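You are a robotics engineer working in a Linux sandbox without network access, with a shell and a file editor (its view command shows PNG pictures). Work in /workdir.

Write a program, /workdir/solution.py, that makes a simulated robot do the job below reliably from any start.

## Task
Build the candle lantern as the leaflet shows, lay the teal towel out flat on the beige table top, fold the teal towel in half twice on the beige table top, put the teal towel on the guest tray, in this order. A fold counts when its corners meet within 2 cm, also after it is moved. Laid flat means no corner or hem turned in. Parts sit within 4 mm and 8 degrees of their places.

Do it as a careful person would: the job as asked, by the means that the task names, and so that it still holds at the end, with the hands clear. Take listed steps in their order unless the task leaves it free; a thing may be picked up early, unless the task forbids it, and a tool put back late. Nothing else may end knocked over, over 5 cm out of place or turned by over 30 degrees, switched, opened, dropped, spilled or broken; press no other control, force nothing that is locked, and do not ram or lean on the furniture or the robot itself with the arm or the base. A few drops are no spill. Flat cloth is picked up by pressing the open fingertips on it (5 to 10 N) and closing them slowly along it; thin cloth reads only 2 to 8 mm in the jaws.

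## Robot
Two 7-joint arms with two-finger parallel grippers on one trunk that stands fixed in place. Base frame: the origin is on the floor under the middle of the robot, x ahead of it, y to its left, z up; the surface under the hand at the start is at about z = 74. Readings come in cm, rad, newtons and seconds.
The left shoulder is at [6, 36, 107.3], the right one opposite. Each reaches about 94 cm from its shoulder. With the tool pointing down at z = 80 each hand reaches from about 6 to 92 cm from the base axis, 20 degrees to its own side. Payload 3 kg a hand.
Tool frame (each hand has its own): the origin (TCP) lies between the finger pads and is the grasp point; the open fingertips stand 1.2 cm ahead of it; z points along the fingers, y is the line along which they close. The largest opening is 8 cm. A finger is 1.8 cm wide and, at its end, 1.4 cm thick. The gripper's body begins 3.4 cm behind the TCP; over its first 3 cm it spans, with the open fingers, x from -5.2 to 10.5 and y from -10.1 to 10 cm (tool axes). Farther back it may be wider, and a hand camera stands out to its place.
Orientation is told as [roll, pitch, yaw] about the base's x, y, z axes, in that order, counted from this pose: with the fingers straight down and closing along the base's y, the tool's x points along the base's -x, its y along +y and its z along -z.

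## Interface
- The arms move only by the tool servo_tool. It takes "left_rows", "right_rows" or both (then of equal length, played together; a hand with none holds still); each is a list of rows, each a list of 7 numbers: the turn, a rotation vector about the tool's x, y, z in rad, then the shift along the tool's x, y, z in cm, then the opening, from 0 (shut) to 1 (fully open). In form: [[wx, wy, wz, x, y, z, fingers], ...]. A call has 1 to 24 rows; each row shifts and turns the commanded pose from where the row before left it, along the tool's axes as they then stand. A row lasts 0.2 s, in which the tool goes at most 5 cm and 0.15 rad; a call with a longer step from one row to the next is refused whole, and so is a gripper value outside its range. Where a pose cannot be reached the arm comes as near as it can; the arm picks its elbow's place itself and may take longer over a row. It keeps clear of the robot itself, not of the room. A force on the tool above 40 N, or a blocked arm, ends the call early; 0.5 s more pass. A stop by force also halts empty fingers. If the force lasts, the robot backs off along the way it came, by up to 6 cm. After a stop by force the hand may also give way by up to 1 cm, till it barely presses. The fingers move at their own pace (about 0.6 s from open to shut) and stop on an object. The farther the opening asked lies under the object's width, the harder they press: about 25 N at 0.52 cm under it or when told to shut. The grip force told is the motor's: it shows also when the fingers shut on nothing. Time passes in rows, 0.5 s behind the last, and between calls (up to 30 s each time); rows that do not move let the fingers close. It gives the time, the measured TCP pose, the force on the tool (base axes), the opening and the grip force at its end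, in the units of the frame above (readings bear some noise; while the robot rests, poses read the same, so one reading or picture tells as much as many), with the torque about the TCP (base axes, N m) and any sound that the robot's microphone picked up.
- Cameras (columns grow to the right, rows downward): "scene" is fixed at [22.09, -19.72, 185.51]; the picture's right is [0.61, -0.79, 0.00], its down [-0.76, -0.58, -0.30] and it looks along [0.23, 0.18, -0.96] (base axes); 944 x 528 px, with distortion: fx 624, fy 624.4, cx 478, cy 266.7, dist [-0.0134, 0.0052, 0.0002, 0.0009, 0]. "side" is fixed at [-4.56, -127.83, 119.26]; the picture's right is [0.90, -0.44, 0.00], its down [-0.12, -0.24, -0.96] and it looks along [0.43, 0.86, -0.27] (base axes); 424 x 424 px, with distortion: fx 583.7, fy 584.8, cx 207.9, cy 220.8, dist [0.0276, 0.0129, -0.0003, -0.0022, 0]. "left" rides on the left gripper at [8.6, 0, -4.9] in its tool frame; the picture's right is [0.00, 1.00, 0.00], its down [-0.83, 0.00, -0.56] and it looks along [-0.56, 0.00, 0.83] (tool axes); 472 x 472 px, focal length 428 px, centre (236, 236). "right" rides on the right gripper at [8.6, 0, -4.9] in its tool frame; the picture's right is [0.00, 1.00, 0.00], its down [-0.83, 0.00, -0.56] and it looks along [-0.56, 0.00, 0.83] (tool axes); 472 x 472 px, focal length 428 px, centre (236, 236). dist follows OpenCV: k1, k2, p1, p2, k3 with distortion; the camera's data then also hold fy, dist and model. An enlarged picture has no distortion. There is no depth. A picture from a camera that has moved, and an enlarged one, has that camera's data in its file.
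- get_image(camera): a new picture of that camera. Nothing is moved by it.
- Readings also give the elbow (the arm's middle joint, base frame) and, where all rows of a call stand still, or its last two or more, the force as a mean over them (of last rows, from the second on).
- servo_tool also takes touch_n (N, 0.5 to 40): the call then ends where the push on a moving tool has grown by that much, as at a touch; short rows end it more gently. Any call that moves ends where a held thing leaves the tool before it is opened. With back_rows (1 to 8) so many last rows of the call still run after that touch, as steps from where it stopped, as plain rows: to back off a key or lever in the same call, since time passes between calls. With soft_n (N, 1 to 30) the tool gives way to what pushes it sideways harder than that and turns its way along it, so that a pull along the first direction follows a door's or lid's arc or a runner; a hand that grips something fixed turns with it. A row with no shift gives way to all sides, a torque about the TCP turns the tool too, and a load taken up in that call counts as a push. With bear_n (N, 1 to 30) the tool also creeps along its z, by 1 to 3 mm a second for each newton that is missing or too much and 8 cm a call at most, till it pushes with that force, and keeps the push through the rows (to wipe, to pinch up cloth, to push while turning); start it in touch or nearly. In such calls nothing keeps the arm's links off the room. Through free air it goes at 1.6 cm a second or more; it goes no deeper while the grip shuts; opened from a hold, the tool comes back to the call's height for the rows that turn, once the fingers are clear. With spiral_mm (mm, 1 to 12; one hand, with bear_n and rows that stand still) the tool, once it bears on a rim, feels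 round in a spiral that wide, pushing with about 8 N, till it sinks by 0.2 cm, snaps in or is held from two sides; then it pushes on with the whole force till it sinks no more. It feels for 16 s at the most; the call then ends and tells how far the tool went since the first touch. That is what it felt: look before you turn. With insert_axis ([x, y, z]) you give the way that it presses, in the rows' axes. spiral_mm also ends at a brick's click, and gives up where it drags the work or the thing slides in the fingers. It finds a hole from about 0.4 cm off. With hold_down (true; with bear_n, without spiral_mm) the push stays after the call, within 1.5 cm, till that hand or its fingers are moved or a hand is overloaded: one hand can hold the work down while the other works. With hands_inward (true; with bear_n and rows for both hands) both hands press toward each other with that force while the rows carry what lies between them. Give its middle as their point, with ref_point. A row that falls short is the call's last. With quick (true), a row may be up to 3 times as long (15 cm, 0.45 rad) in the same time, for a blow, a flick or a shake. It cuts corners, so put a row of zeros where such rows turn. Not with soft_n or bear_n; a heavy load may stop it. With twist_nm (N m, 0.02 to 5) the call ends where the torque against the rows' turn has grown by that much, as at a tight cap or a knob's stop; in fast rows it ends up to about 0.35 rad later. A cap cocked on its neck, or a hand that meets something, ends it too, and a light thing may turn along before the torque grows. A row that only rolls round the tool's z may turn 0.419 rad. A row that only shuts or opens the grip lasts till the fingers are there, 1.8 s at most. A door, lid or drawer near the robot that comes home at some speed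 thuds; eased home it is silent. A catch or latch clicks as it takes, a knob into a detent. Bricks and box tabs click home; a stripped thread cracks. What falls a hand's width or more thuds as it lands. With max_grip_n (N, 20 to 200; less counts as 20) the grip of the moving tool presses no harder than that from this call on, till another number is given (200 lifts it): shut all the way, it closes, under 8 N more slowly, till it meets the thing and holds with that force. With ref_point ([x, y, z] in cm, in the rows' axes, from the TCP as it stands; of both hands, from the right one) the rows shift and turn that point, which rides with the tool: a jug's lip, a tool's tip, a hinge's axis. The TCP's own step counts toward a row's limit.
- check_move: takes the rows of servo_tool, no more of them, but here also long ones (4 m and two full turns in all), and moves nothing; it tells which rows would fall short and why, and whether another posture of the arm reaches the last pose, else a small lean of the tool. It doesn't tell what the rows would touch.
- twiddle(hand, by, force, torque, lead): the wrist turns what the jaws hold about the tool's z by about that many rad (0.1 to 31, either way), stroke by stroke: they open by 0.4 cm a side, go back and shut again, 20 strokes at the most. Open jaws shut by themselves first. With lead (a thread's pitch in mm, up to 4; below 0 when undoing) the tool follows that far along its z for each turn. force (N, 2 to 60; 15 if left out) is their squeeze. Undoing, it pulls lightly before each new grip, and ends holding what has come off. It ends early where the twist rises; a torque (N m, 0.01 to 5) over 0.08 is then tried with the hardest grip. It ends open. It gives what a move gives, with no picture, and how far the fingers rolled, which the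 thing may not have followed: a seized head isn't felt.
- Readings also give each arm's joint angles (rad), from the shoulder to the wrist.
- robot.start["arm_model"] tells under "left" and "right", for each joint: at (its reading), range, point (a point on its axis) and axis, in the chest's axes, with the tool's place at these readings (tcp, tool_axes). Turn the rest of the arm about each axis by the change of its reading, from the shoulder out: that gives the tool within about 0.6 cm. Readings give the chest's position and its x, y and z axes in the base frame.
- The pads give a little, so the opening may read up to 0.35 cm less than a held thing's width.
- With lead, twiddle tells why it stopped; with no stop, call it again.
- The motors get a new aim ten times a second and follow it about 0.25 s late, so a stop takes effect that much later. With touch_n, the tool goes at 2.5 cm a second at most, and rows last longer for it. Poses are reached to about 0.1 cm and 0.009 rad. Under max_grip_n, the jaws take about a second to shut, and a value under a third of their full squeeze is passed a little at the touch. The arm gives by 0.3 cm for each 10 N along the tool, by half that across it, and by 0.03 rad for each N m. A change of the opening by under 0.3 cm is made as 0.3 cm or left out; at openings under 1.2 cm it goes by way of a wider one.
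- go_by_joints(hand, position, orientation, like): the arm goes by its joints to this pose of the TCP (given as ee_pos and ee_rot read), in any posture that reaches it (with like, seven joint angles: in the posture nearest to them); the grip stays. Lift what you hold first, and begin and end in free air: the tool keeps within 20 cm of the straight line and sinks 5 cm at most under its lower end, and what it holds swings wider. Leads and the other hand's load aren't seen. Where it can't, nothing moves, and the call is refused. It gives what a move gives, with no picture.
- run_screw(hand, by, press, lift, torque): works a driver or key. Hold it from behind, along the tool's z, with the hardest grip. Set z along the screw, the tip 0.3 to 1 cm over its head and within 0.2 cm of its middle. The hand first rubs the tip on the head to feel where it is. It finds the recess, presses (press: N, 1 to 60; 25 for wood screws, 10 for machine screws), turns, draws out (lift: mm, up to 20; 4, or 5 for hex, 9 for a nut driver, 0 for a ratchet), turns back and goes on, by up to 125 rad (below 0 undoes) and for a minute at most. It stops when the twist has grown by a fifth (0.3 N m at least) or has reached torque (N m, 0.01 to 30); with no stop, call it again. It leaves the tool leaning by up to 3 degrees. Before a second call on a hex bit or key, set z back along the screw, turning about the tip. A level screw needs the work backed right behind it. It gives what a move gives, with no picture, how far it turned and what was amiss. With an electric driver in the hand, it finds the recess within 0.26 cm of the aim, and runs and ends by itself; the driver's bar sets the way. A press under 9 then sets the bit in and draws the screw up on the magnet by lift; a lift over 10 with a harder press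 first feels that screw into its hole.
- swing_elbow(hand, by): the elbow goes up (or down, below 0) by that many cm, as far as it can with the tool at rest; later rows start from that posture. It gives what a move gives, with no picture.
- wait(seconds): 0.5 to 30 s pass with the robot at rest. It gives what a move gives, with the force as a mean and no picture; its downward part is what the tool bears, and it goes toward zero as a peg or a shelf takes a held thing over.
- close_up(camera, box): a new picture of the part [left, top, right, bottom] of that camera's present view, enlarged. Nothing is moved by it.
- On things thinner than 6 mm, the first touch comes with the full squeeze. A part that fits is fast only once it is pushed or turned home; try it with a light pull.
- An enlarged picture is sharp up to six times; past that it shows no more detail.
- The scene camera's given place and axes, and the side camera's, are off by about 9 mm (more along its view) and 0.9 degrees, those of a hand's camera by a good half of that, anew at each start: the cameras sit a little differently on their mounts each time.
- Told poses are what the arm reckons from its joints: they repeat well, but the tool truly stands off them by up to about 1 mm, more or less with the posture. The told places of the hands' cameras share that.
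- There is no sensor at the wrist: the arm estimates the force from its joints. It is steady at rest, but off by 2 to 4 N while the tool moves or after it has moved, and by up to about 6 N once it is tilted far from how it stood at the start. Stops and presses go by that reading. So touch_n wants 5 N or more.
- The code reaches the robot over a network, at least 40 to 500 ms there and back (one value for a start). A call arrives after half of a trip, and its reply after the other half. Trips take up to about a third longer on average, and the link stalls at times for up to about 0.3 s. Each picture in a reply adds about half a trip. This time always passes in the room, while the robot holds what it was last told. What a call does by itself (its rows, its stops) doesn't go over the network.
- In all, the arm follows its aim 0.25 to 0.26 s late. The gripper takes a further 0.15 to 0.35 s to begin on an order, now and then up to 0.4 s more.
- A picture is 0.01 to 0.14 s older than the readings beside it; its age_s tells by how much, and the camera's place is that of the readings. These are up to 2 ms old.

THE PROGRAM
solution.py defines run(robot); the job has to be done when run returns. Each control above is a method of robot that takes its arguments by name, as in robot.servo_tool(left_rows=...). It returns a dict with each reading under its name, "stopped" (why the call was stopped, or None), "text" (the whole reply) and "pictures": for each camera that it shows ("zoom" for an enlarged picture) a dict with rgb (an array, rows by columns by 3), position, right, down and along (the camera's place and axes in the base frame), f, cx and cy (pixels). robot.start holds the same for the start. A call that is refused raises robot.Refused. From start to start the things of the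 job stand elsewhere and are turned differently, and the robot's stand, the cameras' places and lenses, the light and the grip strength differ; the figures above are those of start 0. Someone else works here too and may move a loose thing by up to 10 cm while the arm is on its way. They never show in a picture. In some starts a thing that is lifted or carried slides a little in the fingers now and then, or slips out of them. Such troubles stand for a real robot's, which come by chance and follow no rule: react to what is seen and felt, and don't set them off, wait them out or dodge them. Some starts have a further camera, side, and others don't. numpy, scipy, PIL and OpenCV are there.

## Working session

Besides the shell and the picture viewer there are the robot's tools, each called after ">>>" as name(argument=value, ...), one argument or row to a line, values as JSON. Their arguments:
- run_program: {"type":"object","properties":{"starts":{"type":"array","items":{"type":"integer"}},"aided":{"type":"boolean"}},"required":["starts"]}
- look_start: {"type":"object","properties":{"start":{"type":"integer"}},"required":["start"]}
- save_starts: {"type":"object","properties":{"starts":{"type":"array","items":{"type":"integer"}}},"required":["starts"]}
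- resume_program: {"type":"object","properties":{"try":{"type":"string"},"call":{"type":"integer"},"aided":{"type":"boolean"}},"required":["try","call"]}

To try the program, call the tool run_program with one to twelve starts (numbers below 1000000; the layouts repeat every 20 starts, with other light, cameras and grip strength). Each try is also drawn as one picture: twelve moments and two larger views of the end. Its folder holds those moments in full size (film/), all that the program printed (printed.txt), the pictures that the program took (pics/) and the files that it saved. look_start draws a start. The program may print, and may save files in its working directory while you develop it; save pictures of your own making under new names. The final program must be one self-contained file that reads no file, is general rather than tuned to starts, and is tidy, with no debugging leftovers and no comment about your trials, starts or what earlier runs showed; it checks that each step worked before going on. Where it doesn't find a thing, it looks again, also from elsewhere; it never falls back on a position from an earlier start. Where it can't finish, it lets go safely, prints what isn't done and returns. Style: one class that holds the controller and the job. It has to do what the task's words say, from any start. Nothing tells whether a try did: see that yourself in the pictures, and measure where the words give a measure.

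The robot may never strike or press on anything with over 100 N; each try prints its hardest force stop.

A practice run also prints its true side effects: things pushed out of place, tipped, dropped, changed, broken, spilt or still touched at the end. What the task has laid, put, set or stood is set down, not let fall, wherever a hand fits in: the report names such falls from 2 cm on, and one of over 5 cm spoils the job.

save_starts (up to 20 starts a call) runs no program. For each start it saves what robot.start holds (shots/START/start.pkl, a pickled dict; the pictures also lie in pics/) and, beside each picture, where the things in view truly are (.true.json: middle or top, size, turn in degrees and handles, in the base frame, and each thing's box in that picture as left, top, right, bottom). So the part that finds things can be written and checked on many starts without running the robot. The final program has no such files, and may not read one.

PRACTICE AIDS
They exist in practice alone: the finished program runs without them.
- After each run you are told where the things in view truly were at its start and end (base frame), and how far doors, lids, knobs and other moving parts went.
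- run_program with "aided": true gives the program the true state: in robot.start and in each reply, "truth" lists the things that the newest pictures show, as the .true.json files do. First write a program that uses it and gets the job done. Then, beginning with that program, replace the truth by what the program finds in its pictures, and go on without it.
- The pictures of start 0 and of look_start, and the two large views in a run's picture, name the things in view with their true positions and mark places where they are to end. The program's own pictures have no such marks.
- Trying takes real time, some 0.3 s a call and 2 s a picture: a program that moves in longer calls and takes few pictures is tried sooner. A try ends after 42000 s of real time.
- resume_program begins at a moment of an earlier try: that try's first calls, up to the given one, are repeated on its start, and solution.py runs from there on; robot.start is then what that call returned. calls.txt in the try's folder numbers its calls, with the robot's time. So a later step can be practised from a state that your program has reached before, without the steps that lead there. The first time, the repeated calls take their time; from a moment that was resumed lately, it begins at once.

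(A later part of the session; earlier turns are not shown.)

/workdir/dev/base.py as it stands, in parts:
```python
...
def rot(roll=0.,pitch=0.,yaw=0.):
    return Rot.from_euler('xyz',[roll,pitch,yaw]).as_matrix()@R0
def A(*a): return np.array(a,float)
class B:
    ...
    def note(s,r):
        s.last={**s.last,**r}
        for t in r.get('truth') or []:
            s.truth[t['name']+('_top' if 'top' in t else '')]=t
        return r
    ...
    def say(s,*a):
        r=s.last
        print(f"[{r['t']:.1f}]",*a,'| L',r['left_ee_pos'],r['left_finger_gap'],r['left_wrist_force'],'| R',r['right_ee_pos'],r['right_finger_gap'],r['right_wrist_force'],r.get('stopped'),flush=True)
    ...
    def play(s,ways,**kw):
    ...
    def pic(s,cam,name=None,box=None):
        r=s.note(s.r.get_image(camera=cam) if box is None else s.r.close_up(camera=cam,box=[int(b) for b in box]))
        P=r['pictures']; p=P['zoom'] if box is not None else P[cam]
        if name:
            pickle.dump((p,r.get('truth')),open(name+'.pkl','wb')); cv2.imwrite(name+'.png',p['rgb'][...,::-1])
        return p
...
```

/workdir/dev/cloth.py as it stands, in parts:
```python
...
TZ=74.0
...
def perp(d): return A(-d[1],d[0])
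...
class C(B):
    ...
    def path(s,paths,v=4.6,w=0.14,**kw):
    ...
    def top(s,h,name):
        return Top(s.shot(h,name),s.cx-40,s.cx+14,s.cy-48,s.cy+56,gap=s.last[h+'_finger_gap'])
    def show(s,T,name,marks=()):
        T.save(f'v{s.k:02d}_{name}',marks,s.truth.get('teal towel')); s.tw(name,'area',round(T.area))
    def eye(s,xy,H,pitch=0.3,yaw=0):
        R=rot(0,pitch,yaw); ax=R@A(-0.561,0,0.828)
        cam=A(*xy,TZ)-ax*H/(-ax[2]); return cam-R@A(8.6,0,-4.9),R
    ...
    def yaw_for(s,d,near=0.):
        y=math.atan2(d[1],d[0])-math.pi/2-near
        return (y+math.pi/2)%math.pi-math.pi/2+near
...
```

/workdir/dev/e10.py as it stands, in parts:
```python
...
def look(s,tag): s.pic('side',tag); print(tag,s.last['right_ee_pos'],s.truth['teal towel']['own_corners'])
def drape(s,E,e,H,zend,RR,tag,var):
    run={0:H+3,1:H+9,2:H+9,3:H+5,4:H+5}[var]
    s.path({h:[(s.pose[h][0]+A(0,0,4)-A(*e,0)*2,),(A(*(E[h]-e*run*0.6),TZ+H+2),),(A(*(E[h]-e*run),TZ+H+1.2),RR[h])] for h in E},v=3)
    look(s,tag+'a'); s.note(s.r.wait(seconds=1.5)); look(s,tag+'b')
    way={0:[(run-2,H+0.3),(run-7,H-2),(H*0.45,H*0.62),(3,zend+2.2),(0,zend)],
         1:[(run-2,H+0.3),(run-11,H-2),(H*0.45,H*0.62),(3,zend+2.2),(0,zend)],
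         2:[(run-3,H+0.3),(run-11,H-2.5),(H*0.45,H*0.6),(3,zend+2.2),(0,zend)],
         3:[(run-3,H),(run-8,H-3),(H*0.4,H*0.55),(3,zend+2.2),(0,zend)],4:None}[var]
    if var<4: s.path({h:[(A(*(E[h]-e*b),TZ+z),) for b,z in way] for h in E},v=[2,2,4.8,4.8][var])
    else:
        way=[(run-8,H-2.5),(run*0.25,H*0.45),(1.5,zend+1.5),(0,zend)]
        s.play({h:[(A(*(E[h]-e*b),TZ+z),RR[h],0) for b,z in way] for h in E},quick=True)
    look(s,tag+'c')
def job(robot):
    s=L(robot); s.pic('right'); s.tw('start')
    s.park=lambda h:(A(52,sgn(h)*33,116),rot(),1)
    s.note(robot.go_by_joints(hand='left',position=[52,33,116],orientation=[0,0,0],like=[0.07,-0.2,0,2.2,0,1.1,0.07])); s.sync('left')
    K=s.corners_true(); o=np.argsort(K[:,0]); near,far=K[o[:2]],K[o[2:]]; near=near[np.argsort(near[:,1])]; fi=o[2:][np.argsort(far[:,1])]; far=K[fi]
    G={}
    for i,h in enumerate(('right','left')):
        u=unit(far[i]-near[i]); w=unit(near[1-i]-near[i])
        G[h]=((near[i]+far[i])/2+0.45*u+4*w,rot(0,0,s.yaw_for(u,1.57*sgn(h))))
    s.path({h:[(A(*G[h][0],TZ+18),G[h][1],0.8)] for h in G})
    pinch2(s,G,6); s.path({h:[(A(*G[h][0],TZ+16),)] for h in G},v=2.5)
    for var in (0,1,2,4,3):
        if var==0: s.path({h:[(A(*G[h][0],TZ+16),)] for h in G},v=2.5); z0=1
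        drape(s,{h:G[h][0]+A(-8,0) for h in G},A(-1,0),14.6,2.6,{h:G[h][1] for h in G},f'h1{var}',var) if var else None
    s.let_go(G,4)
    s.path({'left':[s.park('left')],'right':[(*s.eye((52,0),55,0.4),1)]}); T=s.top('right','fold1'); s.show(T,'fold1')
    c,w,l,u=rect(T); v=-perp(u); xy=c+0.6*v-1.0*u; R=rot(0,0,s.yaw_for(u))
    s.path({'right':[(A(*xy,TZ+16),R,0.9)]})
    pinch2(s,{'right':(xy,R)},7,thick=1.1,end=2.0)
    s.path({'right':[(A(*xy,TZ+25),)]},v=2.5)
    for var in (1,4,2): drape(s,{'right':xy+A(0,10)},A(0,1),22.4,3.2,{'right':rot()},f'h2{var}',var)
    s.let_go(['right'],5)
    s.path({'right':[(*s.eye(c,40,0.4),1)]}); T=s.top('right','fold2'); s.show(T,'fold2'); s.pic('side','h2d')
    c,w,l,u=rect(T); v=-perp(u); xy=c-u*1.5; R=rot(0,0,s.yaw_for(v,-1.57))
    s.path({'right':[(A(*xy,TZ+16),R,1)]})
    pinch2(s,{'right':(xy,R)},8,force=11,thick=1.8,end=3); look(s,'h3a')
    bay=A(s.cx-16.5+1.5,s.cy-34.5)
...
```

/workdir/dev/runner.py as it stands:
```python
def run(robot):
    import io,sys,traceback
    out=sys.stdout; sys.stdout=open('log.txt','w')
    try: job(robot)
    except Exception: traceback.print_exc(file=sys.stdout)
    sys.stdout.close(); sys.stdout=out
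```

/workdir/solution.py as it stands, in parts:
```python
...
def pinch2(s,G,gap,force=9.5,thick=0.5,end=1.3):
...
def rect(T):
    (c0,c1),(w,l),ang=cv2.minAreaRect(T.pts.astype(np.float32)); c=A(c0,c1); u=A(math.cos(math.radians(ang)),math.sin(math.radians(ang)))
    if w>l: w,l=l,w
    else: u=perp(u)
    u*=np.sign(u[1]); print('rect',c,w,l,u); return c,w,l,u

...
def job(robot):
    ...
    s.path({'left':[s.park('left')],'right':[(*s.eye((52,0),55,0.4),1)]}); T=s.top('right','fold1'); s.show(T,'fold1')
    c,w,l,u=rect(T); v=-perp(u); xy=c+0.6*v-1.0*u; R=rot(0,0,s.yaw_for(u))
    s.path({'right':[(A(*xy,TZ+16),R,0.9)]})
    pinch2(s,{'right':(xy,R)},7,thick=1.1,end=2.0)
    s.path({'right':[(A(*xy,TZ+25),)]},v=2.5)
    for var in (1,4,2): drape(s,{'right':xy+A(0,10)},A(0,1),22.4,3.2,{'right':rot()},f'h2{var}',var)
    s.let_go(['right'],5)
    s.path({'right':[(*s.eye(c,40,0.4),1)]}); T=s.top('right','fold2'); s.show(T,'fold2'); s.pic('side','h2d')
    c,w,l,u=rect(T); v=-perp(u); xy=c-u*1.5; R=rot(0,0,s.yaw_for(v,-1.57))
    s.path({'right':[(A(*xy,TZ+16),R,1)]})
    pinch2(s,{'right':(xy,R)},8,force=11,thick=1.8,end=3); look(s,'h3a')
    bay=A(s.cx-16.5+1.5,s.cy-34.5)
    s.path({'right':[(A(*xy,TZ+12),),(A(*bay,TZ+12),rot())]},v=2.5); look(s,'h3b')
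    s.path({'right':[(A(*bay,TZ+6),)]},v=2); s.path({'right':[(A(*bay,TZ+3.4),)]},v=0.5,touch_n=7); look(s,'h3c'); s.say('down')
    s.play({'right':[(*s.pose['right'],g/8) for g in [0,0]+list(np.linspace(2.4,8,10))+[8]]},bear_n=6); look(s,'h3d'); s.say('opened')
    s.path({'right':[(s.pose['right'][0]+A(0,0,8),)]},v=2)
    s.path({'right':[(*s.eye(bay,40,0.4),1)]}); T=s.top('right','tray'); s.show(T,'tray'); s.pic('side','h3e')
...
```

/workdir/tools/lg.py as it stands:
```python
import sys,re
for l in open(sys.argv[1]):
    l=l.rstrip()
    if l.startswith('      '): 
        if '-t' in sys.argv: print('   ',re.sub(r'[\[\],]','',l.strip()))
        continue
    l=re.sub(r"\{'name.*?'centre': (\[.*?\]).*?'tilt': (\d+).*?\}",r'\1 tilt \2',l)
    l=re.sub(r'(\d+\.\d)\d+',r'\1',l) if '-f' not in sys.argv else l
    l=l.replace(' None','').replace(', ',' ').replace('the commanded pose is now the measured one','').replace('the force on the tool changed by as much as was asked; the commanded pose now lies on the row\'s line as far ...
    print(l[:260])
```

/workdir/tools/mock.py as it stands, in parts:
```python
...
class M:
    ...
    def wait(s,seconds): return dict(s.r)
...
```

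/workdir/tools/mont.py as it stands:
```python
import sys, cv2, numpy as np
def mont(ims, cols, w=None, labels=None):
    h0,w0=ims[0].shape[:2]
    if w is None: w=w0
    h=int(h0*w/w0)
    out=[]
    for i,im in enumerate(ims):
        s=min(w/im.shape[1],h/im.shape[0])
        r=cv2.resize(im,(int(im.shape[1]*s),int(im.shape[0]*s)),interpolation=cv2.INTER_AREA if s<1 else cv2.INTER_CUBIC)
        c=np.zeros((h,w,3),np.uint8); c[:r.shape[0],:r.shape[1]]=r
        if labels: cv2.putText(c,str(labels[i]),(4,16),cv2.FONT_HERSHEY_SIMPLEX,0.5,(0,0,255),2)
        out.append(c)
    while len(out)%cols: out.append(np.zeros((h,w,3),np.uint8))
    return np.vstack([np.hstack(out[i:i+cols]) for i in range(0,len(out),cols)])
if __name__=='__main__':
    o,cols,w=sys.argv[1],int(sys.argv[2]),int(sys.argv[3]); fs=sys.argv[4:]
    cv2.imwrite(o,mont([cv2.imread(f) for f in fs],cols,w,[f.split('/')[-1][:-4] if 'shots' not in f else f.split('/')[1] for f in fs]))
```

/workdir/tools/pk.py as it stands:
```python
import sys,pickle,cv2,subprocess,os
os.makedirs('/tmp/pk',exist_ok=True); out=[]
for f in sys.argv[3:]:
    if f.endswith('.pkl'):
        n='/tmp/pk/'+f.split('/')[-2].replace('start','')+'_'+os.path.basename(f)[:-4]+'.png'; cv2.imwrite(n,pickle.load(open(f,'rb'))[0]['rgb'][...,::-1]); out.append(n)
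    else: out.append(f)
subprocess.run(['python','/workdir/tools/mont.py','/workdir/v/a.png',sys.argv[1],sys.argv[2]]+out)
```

```bash
cd /workdir; R=runs/013_start18; python tools/lg.py $R/log.txt -t | grep -v -e touch -e lifted -e '^ *\^' | sed 's/[][]//g' | cut -c1-130
```

```text
246.5 start real 2 | L 50.3 32.1 110.0 7.9 -0.1 0.3 0.3 | R 48.9 -0.1 124.1 7.9 -0.4 -0.6 -1.5
    67.6 22.5 74.3 38.3 22.3 74.3 38.6 -22.3 74.6 68.1 -22.0 74.5 1.0 74.8
265.7 pinched 26.3 6.9 | L 53.3 18.2 75.5 0.6 -1.2 1.5 10.3 | R 53.6 -17.9 75.6 0.4 -2.4 -1.0 10.1
h11a 69.3 -18.2 89.2 68.8 22.2 75.2 67.4 22.1 75.3 67.7 -22.4 75.3 69.4 -21.8 74.8
h11b 69.3 -18.3 89.2 69.3 22.2 75.2 67.7 22.1 75.2 67.7 -22.4 75.3 70.3 -21.8 74.8
h11c 45.7 -18.1 76.2 58.4 22.3 74.9 57.9 22.1 74.3 57.8 -22.5 74.3 58.8 -21.9 75.0
h12a 69.2 -18.2 89.3 69.2 22.3 75.2 68.4 22.1 75.1 68.0 -22.4 75.2 69.2 -21.9 74.8
h12b 69.2 -18.2 89.3 69.4 22.3 75.2 68.7 22.1 75.1 68.5 -22.4 75.1 70.2 -21.9 74.8
h12c 45.7 -18.2 76.2 58.4 22.3 74.9 58.0 22.2 74.3 58.0 -22.5 74.3 58.8 -21.9 75.0
h14a 65.3 -18.3 89.2 65.0 22.1 75.2 63.5 22.1 75.1 63.9 -22.4 75.1 65.5 -21.9 74.7
h14b 65.3 -18.3 89.2 65.5 22.3 75.2 64.7 22.1 75.0 64.6 -22.4 75.1 65.9 -22.0 74.8
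h14c 45.6 -18.2 76.1 58.4 22.4 74.9 57.8 22.3 74.3 57.7 -22.5 74.3 58.8 -21.9 75.0
h13a 65.2 -18.2 89.2 65.5 22.3 75.1 64.2 22.2 75.0 64.2 -22.4 75.0 65.8 -22.0 74.8
h13b 65.2 -18.2 89.2 65.6 22.3 75.1 64.7 22.2 75.0 64.8 -22.4 75.0 66.3 -22.0 74.8
h13c 45.6 -18.2 76.1 58.4 22.3 74.9 57.9 22.2 74.3 57.9 -22.5 74.3 58.7 -22.0 75.0
307.6 fold1 area 671 real 327 | L 52.0 33.2 115.7 7.9 -1.7 -0.4 3.1 | R 47.1 -0.1 120.6 7.9 -1.3 -2.1 -0.7
    59.1 22.0 74.9 58.6 21.9 74.3 59.4 -21.8 74.3 60.2 -21.2 75.0 0.51 75.8
rect 52.2   0.5 15.2 45.5 -0.0  0.9
319.8 pinched 24.3 | L 52.0 33.2 115.6 7.9 0.3 -0.7 2.5 | R 52.9 -0.3 75.9 1.3 -2.3 1.9 8.2
h21a 52.7 -22.0 97.1 58.9 -18.3 75.4 58.3 -20.5 74.9 58.4 -21.5 74.9 58.8 -22.8 77.0
h21b 52.7 -22.0 97.1 59.0 -19.5 75.3 58.3 -21.5 74.9 58.3 -22.4 74.9 58.7 -23.7 77.0
h21c 52.7 9.3 76.8 59.7 -9.5 74.3 58.1 -11.3 74.3 58.2 -11.6 75.1 58.8 -10.0 76.2
h24a 52.7 -18.0 97.1 59.5 -17.5 75.3 58.5 -19.2 74.6 58.1 -20.1 74.6 58.4 -21.1 77.0
h24b 52.7 -18.0 97.1 59.3 -16.0 75.2 58.6 -18.6 74.6 58.2 -19.5 74.6 58.4 -20.5 76.9
Traceback (most recent call last):
  File "solution.py" line 437 in run
    try: job(robot)
    ~~~^^^^^^^
  File "solution.py" line 422 in job
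    for var in (1,4,2): drape(s,{'right':xy+A(0,10)},A(0,1),22.4,3.2,{'right':rot()},f'h2{var}',var)
    ~~~~~^^^^^^^^^^^^^^^^^^^^^^^^^^^^^^^^^^^^^^^^^^^^^^^^^^^^^^^^^^^^^^^^^^^^^^^
  File "solution.py" line 400 in drape
    s.play({h:(A(*(Eh-e*b),TZ+z),RRh,0) for b,z in way for h in E},quick=True)
    ~~~~~~^^^^^^^^^^^^^^^^^^^^^^^^^^^^^^^^^^^^^^^^^^^^^^^^^^^^^^^^^^^^^^^^^^^^^^^^^^
  File "solution.py" line 33 in play
    r=s.note(s.r.servo_tool(**a,**kw))
    ~~~~~~~~~~~~~~^^^^^^^^^^
Refused: row 2 steps farther than a row can; nothing moved
```

```bash
cd /workdir
python - <<'E'
s=open('/workdir/dev/e10.py').read()
s=s.replace("+0.45*u+4*w","+1.05*u+4*w").replace("for var in (0,1,2,4,3):","for var in (2,):").replace("for var in (1,4,2): drape","for var in (2,): drape")
s=s.replace("xy=c+0.6*v-1.0*u","xy=c+3.0*v-1.0*u").replace("14.6,2.6,","14.6,3.0,").replace("22.4,3.2,","22.4,3.6,")
s=s.replace("s.pose[h][0]+A(0,0,4)-A(*e,0)*2,),(A(*(E[h]-e*run*0.6),TZ+H+2),),","s.pose[h][0]*A(1,1,0)+A(0,0,TZ+H+2),),")
s=s.replace("look(s,tag+'a'); s.note","s.note").replace("thick=1.1,end=2.0)","thick=1.1,end=2.0); look(s,'h2p')")
open('/workdir/dev/e11.py','w').write(s)
E
cat dev/base.py dev/cloth.py dev/lant.py dev/e11.py dev/runner.py > solution.py
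python tools/mock.py 18; tail -2 /tmp/mock/log.txt | cut -c1-200
```

```text
[72.3] tray area 0 real 0 | L [52.0, 33.0, 116.0] 8.0 [0.0, 0.0, 0.0] | R [56.49, -48.5, 106.14] 8.0 [0.0, 0.0, 0.0] None
       [[61.0, -8.5, 74.3], [74.8, -5.3, 75.4], [67.1, -28.9, 74.3], [53.9, -10.4, 75.0]] 0.28 80.1
```

>>> resume_program(
  try="runs/006_start18",
  call=138,
  aided=true,
)

```text
start 18: the program ran to its end; ended at 341 s after 52 calls; force stops 0; side effects: none; picture: runs/014_start18/film.png
truly, at the start (base frame, cm): brass candle cup middle [45.7, 14.0, 75.1], turned 26.0 degrees; votive candle middle [77.5, 14.0, 76.7], turned 110.0 degrees; amber glass chimney middle [68.1, 30.9, 78.2], turned -30.0 degrees; teal towel middle [64.9, -14.2, 76.1], its own corners [[61.0, -8.5, 74.3], [74.8, -5.3, 75.4], [67.1, -28.9, 74.3], [53.9, -10.4, 75.0]], 28% lying open; beige table top top [73.4, -14.0, 74.0], turned -90.0 degrees; guest tray top [56.9, -48.5, 74.6], turned -90.0 degrees; guest tray middle [60.4, -48.5, 75.1], turned -90.0 degrees; leaflet middle [93.0, -2.0, 87.3], turned -86.0 degrees
truly, at the end (base frame, cm): brass candle cup middle [74.0, -48.4, 75.7], turned 26.0 degrees; votive candle middle [74.0, -48.3, 77.7], turned 110.0 degrees; amber glass chimney middle [74.0, -48.3, 79.2], turned -30.0 degrees; teal towel middle [57.4, -47.4, 76.6], its own corners [[65.6, -44.2, 74.9], [66.7, -42.4, 74.9], [68.2, -42.5, 75.5], [66.4, -41.0, 76.1]], 22% lying open; beige table top top [73.4, -14.0, 74.0], turned -90.0 degrees; guest tray top [56.9, -48.5, 74.6], turned -90.0 degrees; guest tray middle [60.4, -48.5, 75.1], turned -90.0 degrees
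```

```bash
cd /workdir; R=runs/014_start18; python tools/lg.py $R/log.txt -t | grep -v -e touch -e lifted -e '^ *\^' | sed 's/[][]//g' | cut -c1-130;  python tools/pk.py 4 340 $R/h22b.png $R/h22c.png $R/h2d.png $R/p02_fold2.pkl $R/h3{a,b,c,d,e}.png $R/p03_tray.pkl
```

```text
246.5 start real 2 | L 50.3 32.1 110.0 7.9 -0.1 0.3 0.3 | R 48.9 -0.1 124.1 7.9 -0.4 -0.6 -1.5
    67.6 22.5 74.3 38.3 22.3 74.3 38.6 -22.3 74.6 68.1 -22.0 74.5 1.0 74.8
265.8 pinched 8.1 15.6 | L 53.9 18.1 75.5 0.5 -3.4 1.9 10.8 | R 54.1 -17.9 75.6 0.6 -2.6 -1.7 9.9
h12b 69.9 -18.2 89.1 70.2 22.2 75.2 68.7 22.4 75.2 69.2 -22.3 74.9 71.1 -21.7 74.9
h12c 46.3 -18.2 76.5 59.0 22.4 74.9 58.4 22.3 74.3 58.8 -22.3 74.3 59.3 -21.8 75.0
283.3 fold1 area 656 real 203 | L 51.9 32.7 115.6 7.9 1.1 0.4 1.3 | R 47.3 -0.2 120.7 7.9 -3.7 -0.4 -1.2
    59.0 22.4 74.9 58.5 22.3 74.3 59.1 -22.2 74.3 59.7 -21.7 75.0 0.51 76.8
rect 52.5  0.6 15.4 45.5 -0.0  0.9
294.1 pinched 25.1 | L 51.9 32.8 115.6 7.9 -0.7 -0.4 2.3 | R 55.6 -0.2 75.9 1.3 -1.0 2.0 8.2
h2p 55.5 -0.4 77.3 59.9 19.9 74.9 59.4 19.8 74.3 60.0 -19.6 74.3 60.6 -18.9 75.0
h22b 55.5 -21.9 97.1 62.1 -19.9 76.1 61.1 -21.3 75.4 61.3 -22.0 75.5 61.3 -23.8 77.5
h22c 55.5 9.4 77.1 63.2 -8.6 74.3 61.7 -10.1 74.8 62.0 -10.4 75.4 62.2 -8.7 76.2
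310.7 fold2 area 344 real 354 | L 52.0 32.8 115.6 7.9 -0.4 2.2 3.7 | R 50.7 0.5 105.6 7.9 -0.8 -0.8 -0.7
    62.9 -9.5 74.3 61.4 -11.0 74.8 61.7 -11.3 75.4 61.9 -9.6 76.2 0.27 78.3
rect 54.3 -0.3  15.2 23.7 -0.1  0.9
322.5 pinched 25.9 | L 51.9 32.8 115.6 7.9 0.0 0.1 4.2 | R 54.6 -2.0 76.6 1.6 -2.0 -0.3 11.2
h3a 54.3 -2.1 78.0 61.5 -9.1 74.3 60.1 -10.7 74.8 60.2 -10.9 75.4 60.9 -8.9 75.7
h3b 58.1 -48.5 85.5 66.8 -45.8 77.9 67.6 -46.6 80.4 68.0 -46.6 81.6 66.1 -44.8 81.8
h3c 58.2 -48.5 78.4 66.2 -45.3 74.9 67.3 -44.1 75.2 68.0 -44.5 76.0 65.8 -43.1 76.5
332.6 down | L 51.9 32.8 115.6 7.9 1.6 -0.3 0.9 | R 58.2 -48.5 78.4 1.6 -3.0 -1.1 4.3
h3d 58.0 -48.6 77.3 65.5 -44.0 74.9 66.6 -42.2 74.9 68.1 -42.4 75.7 66.2 -40.8 76.2
337.0 opened | L 51.9 32.8 115.6 7.9 0.6 -0.7 0.5 | R 58.0 -48.6 77.3 7.9 -2.2 -1.2 3.5
340.7 tray area 308 real 628 | L 51.9 32.8 115.6 7.9 0.6 -1.4 0.8 | R 56.3 -48.3 106.0 7.9 -1.3 -2.0 -2.1
    65.6 -44.2 74.9 66.7 -42.4 74.9 68.2 -42.5 75.5 66.4 -41.0 76.1 0.22 79.7
```

View /workdir/v/a.png

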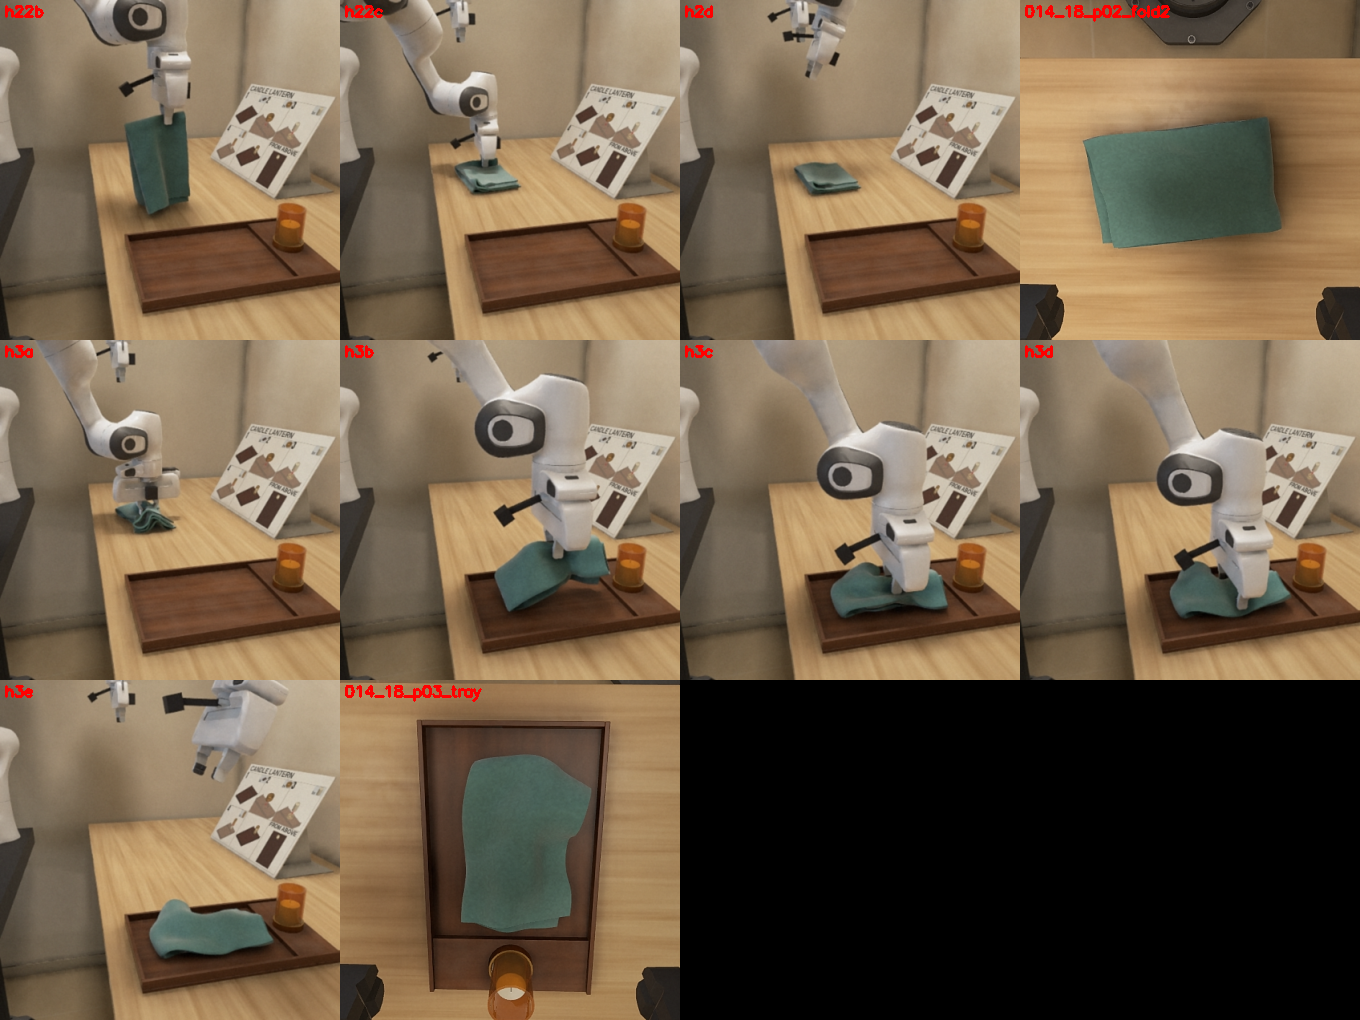

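```bash
cd /workdir
python - <<'E'
s=open('/workdir/dev/e11.py').read()
s=s.replace("xy=c+3.0*v-1.0*u","xy=c+0.0*v-1.0*u").replace("+1.05*u+4*w","+1.5*u+4*w")
i=s.index("    c,w,l,u=rect(T); v=-perp(u); xy=c-u*1.5")
s=s[:i]+'''    c,w,l,u=rect(T); v=-perp(u); xy=c+u*(l/2-7.0); R=rot(0,0,s.yaw_for(u))
    s.path({'right':[(A(*xy,TZ+16),R,1)]})
    pinch2(s,{'right':(xy,R)},7.4,force=11,thick=1.8,end=3); look(s,'h3a')
    bay=A(s.cx-16.5,s.cy-34.5); R=rot(0,0,math.pi/2); P=lambda x,z:A(bay[0]+x,bay[1],TZ+z)
    s.path({'right':[(A(*(xy-2*u),TZ+9),),(A(*(xy-5*u),TZ+19),),(P(4,20)+A(0,10,0),R),(P(8.5,19),)]},v=2.5); s.note(s.r.wait(seconds=1.5)); look(s,'h3b')
    lo=min(k[2] for k in s.truth['teal towel']['own_corners']); H=19-(lo-74.9); print('H',H)
    s.path({'right':[(P(8.5,H+0.6),)]},v=1)
    s.path({'right':[(P(7,H+0.2),),(P(1.5,H-2.5),),(P(-3.5,7.5),),(P(-5,5.2),)]},v=3); look(s,'h3c')
    s.path({'right':[(P(-5,3.4),)]},v=0.5,touch_n=7); s.say('down')
    s.play({'right':[(*s.pose['right'],g/8) for g in [0,0]+list(np.linspace(2.4,8,10))+[8]]},bear_n=7); look(s,'h3d'); s.say('opened')
    s.path({'right':[(s.pose['right'][0]+A(0,0,8),)]},v=2)
    s.path({'right':[(*s.eye(bay,40,0.4),1)]}); T=s.top('right','tray'); s.show(T,'tray'); s.pic('side','h3e')
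'''
open('/workdir/dev/e12.py','w').write(s)
E
cat dev/base.py dev/cloth.py dev/lant.py dev/e12.py dev/runner.py > solution.py
python tools/mock.py 18; tail -2 /tmp/mock/log.txt | cut -c1-200
```

```text
[74.6] tray area 0 real 0 | L [52.0, 33.0, 116.0] 8.0 [0.0, 0.0, 0.0] | R [54.99, -48.5, 106.14] 8.0 [0.0, 0.0, 0.0] None
       [[61.0, -8.5, 74.3], [74.8, -5.3, 75.4], [67.1, -28.9, 74.3], [53.9, -10.4, 75.0]] 0.28 80.1
```

>>> resume_program(
  try="runs/006_start18",
  call=138,
  aided=true,
)

```text
start 18: the program ran to its end; ended at 359 s after 55 calls; force stops 0; side effects: none; picture: runs/015_start18/film.png
truly, at the start (base frame, cm): brass candle cup middle [45.7, 14.0, 75.1], turned 26.0 degrees; votive candle middle [77.5, 14.0, 76.7], turned 110.0 degrees; amber glass chimney middle [68.1, 30.9, 78.2], turned -30.0 degrees; teal towel middle [64.9, -14.2, 76.1], its own corners [[61.0, -8.5, 74.3], [74.8, -5.3, 75.4], [67.1, -28.9, 74.3], [53.9, -10.4, 75.0]], 28% lying open; beige table top top [73.4, -14.0, 74.0], turned -90.0 degrees; guest tray top [56.9, -48.5, 74.6], turned -90.0 degrees; guest tray middle [60.4, -48.5, 75.1], turned -90.0 degrees; leaflet middle [93.0, -2.0, 87.3], turned -86.0 degrees
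truly, at the end (base frame, cm): brass candle cup middle [74.0, -48.4, 75.7], turned 26.0 degrees; votive candle middle [74.0, -48.3, 77.7], turned 110.0 degrees; amber glass chimney middle [74.0, -48.3, 79.2], turned -30.0 degrees; teal towel middle [58.3, -48.8, 75.8], its own corners [[66.5, -41.3, 74.9], [69.4, -40.8, 74.9], [69.6, -40.9, 75.4], [67.7, -43.6, 76.8]], 27% lying open; beige table top top [73.4, -14.0, 74.0], turned -90.0 degrees; guest tray top [56.9, -48.5, 74.6], turned -90.0 degrees; guest tray middle [60.4, -48.5, 75.1], turned -90.0 degrees
```

```bash
cd /workdir; R=runs/015_start18; python tools/lg.py $R/log.txt -t | grep -v -e touch -e lifted -e '^ *\^' | sed 's/[][]//g' | cut -c1-130;  python tools/pk.py 4 340 $R/h22c.png $R/p02_fold2.pkl $R/h3{a,b,c,d,e}.png $R/p03_tray.pkl
```

```text
246.5 start real 2 | L 50.3 32.1 110.0 7.9 -0.1 0.3 0.3 | R 48.9 -0.1 124.1 7.9 -0.4 -0.6 -1.5
    67.6 22.5 74.3 38.3 22.3 74.3 38.6 -22.3 74.6 68.1 -22.0 74.5 1.0 74.8
267.2 pinched 8.1 26.1 | L 54.4 18.3 75.6 0.4 0.7 0.2 10.7 | R 54.8 -18.0 75.6 0.6 0.8 -1.3 8.8
h12b 70.2 -18.1 89.1 70.3 22.3 77.0 66.0 22.2 74.3 66.5 -22.4 74.3 71.0 -21.9 76.7
h12c 46.6 -18.1 76.5 56.9 22.3 74.9 59.8 22.3 74.3 60.5 -22.3 74.3 57.6 -21.9 75.1
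284.4 fold1 area 698 real 160 | L 52.0 32.9 115.6 7.9 -0.4 -0.9 2.6 | R 47.0 -0.0 120.6 7.9 -1.2 -1.0 -0.9
    57.0 22.4 74.9 59.8 22.3 74.3 61.2 -21.9 74.3 58.5 -21.5 75.1 0.56 76.7
rect 53.2  0.6 16.0 45.8 -0.0  0.9
295.6 pinched 21.5 | L 52.0 32.9 115.6 7.9 0.3 -0.8 1.3 | R 53.1 -0.3 75.9 1.4 -0.6 0.3 9.8
h2p 52.9 -0.4 77.4 57.2 20.1 74.9 60.0 20.4 74.3 61.1 -20.1 74.3 58.3 -19.3 75.1
h22b 53.1 -21.7 97.2 58.7 -19.4 75.8 60.1 -21.2 74.5 60.1 -22.0 74.6 57.5 -23.8 77.1
h22c 53.2 9.6 77.2 59.6 -8.4 74.3 60.2 -11.1 74.3 60.2 -11.7 74.8 57.5 -9.7 76.1
317.1 fold2 area 371 real 314 | L 52.0 32.8 115.6 7.9 -0.7 -0.1 2.4 | R 51.2 0.6 105.7 7.9 -2.1 -1.7 -0.8
    59.5 -8.8 74.3 60.1 -11.6 74.3 60.1 -12.2 74.8 57.5 -10.1 76.1 0.28 78.4
rect 53.6  0.6 16.3 24.4 0.0 0.9
327.9 pinched 24.2 | L 52.0 32.9 115.6 7.9 0.5 -1.2 2.7 | R 53.9 5.8 76.6 1.6 -3.4 0.7 10.7
h3a 53.8 5.6 78.0 60.0 -6.6 74.3 60.7 -9.4 74.3 60.7 -9.8 74.8 58.2 -7.3 76.2
h3b 65.1 -48.6 92.7 63.4 -40.4 78.9 67.0 -40.0 76.7 67.9 -39.6 77.6 69.1 -42.8 79.7
H 17.2
h3c 51.6 -48.6 79.0 62.5 -40.5 74.9 65.3 -39.7 74.9 65.5 -39.7 75.4 63.9 -42.6 76.7
344.4 down | L 52.0 32.9 115.6 7.9 0.3 0.4 0.9 | R 51.7 -48.7 77.6 1.5 -2.5 -1.1 2.8 row 5 (right hand): TOUCH
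h3d 51.6 -48.6 77.1 66.5 -41.3 74.9 69.4 -40.8 74.9 69.6 -40.9 75.4 67.7 -43.6 76.8
353.4 opened | L 52.0 32.9 115.6 7.9 -0.1 -0.1 1.9 | R 51.6 -48.6 77.1 7.9 -3.3 -1.2 6.2
358.5 tray area 402 real 627 | L 52.0 32.9 115.6 7.9 -1.0 1.1 1.9 | R 55.2 -48.3 105.8 7.9 -2.4 -1.3 -1.8
    66.5 -41.3 74.9 69.4 -40.8 74.9 69.6 -40.9 75.4 67.7 -43.6 76.8 0.27 78.8
```

View /workdir/v/a.png

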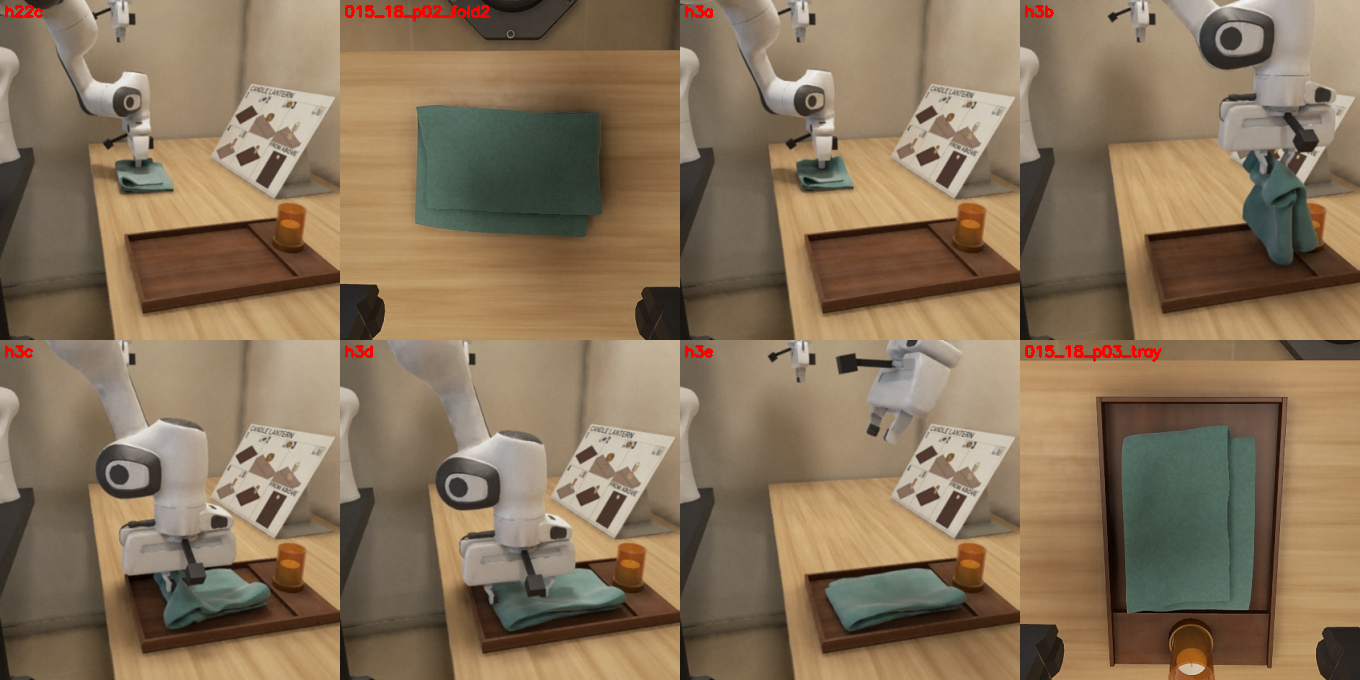

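```bash
cd /workdir
R=runs/006_start; python tools/pk.py 4 400 ${R}0/p01_parts.pkl ${R}5/p01_parts.pkl ${R}13/p01_parts.pkl ${R}18/p01_parts.pkl ${R}0/p02_tray.pkl ${R}5/p02_tray.pkl ${R}13/p02_tray.pkl ${R}9/p02_tray.pkl ${R}9/p0[3456]_pocket.pkl
python - <<'E'
import json,glob,numpy as np
for i in range(20):
    T={}
    for f in glob.glob(f'/workdir/shots/{i}/pics/*.true.json'):
        for t in json.load(open(f))['things']: T[t['name']+('_top' if 'top' in t else '')]=t
    c=np.array(T['beige table top_top']['top'][:2]) if 'beige table top_top' in T else np.array(T['guest tray']['centre'][:2])+[13,34.5]
    print(i,c,*[(np.array(T[n]['centre'][:2])-c).round(0) if n in T else None for n in('brass candle cup','votive candle','amber glass chimney','teal towel','leaflet')],T.get('leaflet',{}).get('yaw'))
E
```

```text
0 [ 63.4 -14. ] [-16.  50.] [-30.  32.] [-13.  36.] [-13.   2.] [21. 14.] -92.0
1 [63.4 -9. ] [-27.  41.] [-15.  40.] [ 0. 46.] [-14.   1.] [18. 19.] -75.0
2 [58.4 -4. ] [-18.  40.] [-6. 44.] [-4. 31.] [-13.  -1.] [18. 11.] -103.0
3 [73.4 -9. ] [-23.  50.] [-7. 35.] [-25.  35.] [-10.  -2.] [12. 12.] -91.0
4 [58.4  1. ] [-21.  36.] [-15.  45.] [-2. 35.] [-17.   1.] [18. 13.] -96.0
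5 [73.4 -4. ] [-20.  56.] [-18.  39.] [-28.  37.] [-12.   4.] [16.  1.] -93.0
6 [73.4 -4. ] [-8. 41.] [-4. 26.] [-25.  33.] [-10.   4.] [14. 17.] -79.0
7 [68.4 -4. ] [-9. 21.] [-27.  48.] [-22.  40.] [-15.  -6.] [19. -1.] -91.0
8 [58.4  1. ] [-27.  19.] [-2. 38.] [-13.  51.] [-13.   2.] [19.  6.] -101.0
9 [68.4 -9. ] [-12.  51.] [-11.  39.] [ 1. 36.] [-14.   1.] [12.  8.] -92.0
10 [ 68.4 -14. ] [-18.  43.] [-27.  26.] [-7. 45.] [-5.  2.] [16. 12.] -86.0
11 [68.4  1. ] [-23.  33.] [-11.  25.] [ 6. 35.] [-14.   1.] [20.  4.] -85.0
12 [68.4 -4. ] [-18.  32.] [-15.  51.] [-6. 44.] [-8.  2.] [18. -2.] -84.0
13 [78.4  1. ] [-27.  30.] [-15.  38.] [-12.  53.] [-5. -3.] [12.  4.] -89.0
14 [ 78.4 -14. ] [-24.  43.] [-7. 48.] [-8. 38.] [-8. -5.] None None
15 [73.4  1. ] [-21.  32.] [-14.  40.] [-1. 32.] [-17.  -5.] [18. -3.] -96.0
16 [68.4 -4. ] [-27.  50.] [-10.  40.] [-29.  33.] [-4. -2.] [19. 18.] -84.0
17 [68.4  1. ] [ 3. 49.] [-19.  43.] [ 5. 33.] [-10.  -1.] [18.  4.] -75.0
18 [ 73.4 -14. ] [-28.  28.] [ 4. 28.] [-5. 45.] [-8. -0.] [20. 12.] -86.0
19 [63.4 -9. ] [-7. 31.] [-22.  46.] [-23.  32.] [-8.  6.] [14.  9.] -102.0
```

View /workdir/v/a.png

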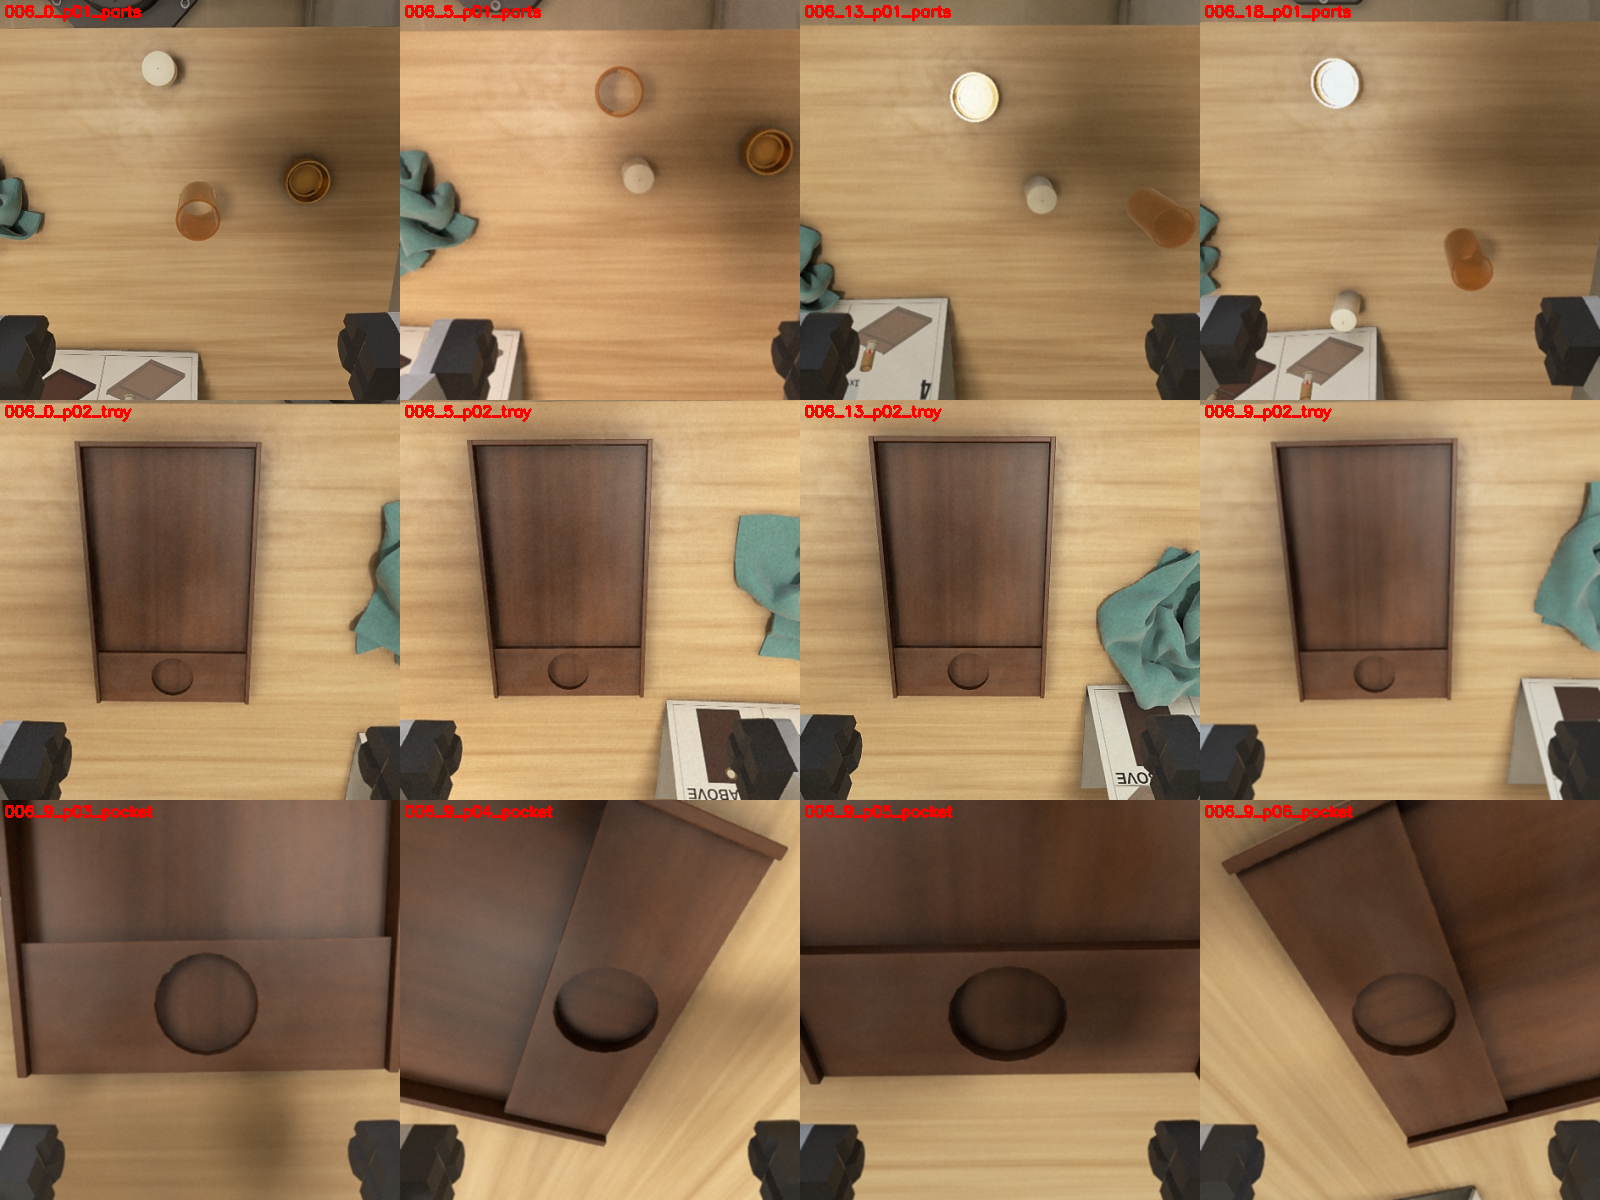

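```bash
cd /workdir; python - <<'E'
import pickle,glob,numpy as np,re
from scipy.spatial.transform import Rotation as Rot
R0=np.diag([-1.,1.,-1.])
N={'cup':'brass candle cup','candle':'votive candle','chimney':'amber glass chimney'}
for d in sorted(glob.glob('runs/006_start*')):
    out=[];ref=None
    for f in sorted(glob.glob(d+'/p*_*.pkl')):
        m=re.search(r'p\d+_(grip|held|over)_(\w+)\.pkl',f)
        if not m: continue
        c,tr,r=pickle.load(open(f,'rb')); t=[x for x in tr or [] if x['name']==N[m[2]]]
        h=min(('left','right'),key=lambda h:np.linalg.norm(np.array(r[h+'_ee_pos'])-c['position']))
        if not t: continue
        R=Rot.from_euler('xyz',r[h+'_ee_rot']).as_matrix()@R0; o=R.T@(np.array(t[0]['centre'])-r[h+'_ee_pos'])
        if m[1]=='grip': ref=o
        elif np.abs(o-ref).max()>0.18 or t[0].get('tilt',0)>1: out.append((m[1],m[2],h,np.round(o-ref,1).tolist(),t[0].get('tilt'),r[h+'_finger_gap']))
    print(d[-7:],out)
E
R=runs/006_start9; python tools/pk.py 5 320 $(ls $R/p*{hover,grip,held,over,done}_cup.pkl | tail -5) $(ls $R/p*{hover,grip,held,over,done}_candle.pkl | tail -5) $(ls $R/p*{hover,grip,held,over,done}_chimney.pkl | tail -5)
```

```text
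_start0 []
_start1 [('held', 'cup', 'right', [28.6, 62.0, -0.6], 0, 0.0), ('over', 'cup', 'right', [26.6, 62.0, -13.5], 0, 0.0), ('held', 'candle', 'left', [-2.4, 12.5, 10.0], 0, 0.0), ('held', 'candle', 'right', [-14.3, 6.5, 10.5], 0, 0.0), ('over', 'candle', 'right', [-14.3, 6.5, 10.5], 0, 0.0)]
start12 [('held', 'cup', 'left', [-8.9, 10.3, 10.1], 0, 0.0), ('held', 'cup', 'right', [26.3, 56.1, 0.7], 0, 0.0), ('over', 'cup', 'right', [24.5, 55.9, -12.3], 0, 0.0)]
start13 []
start16 [('held', 'chimney', 'right', [28.0, 56.1, 1.8], 0, 0.0), ('over', 'chimney', 'right', [26.0, 56.1, -6.4], 0, 0.0)]
start18 []
_start2 [('over', 'cup', 'right', [-0.2, -0.0, 0.1], 0, 5.6), ('held', 'candle', 'right', [20.1, 55.8, 3.2], 0, 0.0), ('over', 'candle', 'right', [18.2, 55.7, -8.4], 0, 0.0), ('over', 'chimney', 'right', [-0.3, -0.1, 0.1], 0, 5.18)]
_start3 [('held', 'chimney', 'right', [25.2, 60.4, 1.6], 0, 0.0), ('over', 'chimney', 'right', [23.2, 60.4, -6.5], 0, 0.0)]
_start4 [('held', 'cup', 'left', [-1.0, 16.6, 8.9], 0, 0.0), ('held', 'cup', 'right', [11.8, 51.6, -1.4], 0, 0.0), ('over', 'cup', 'right', [10.0, 51.5, -14.3], 0, 0.0), ('held', 'candle', 'right', [7.1, -4.6, 1.4], 0, 0.0), ('over', 'candle', 'right', [7.1, -4.6, 1.5], 0, 0.0)]
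_start5 []
_start7 [('held', 'candle', 'right', [0.4, 1.7, 11.0], 0, 0.0), ('over', 'candle', 'right', [27.8, 54.8, 3.2], 0, 0.0)]
_start9 [('held', 'cup', 'right', [0.2, 0.0, -0.0], 0, 5.57), ('held', 'candle', 'left', [-14.8, 12.3, 7.6], 0, 0.0), ('held', 'candle', 'right', [11.5, 65.5, 1.2], 0, 0.0), ('over', 'candle', 'right', [9.6, 65.4, -10.3], 0, 0.0), ('held', 'chimney', 'right', [0.2, -0.1, 0.1], 0, 5.05)]
```

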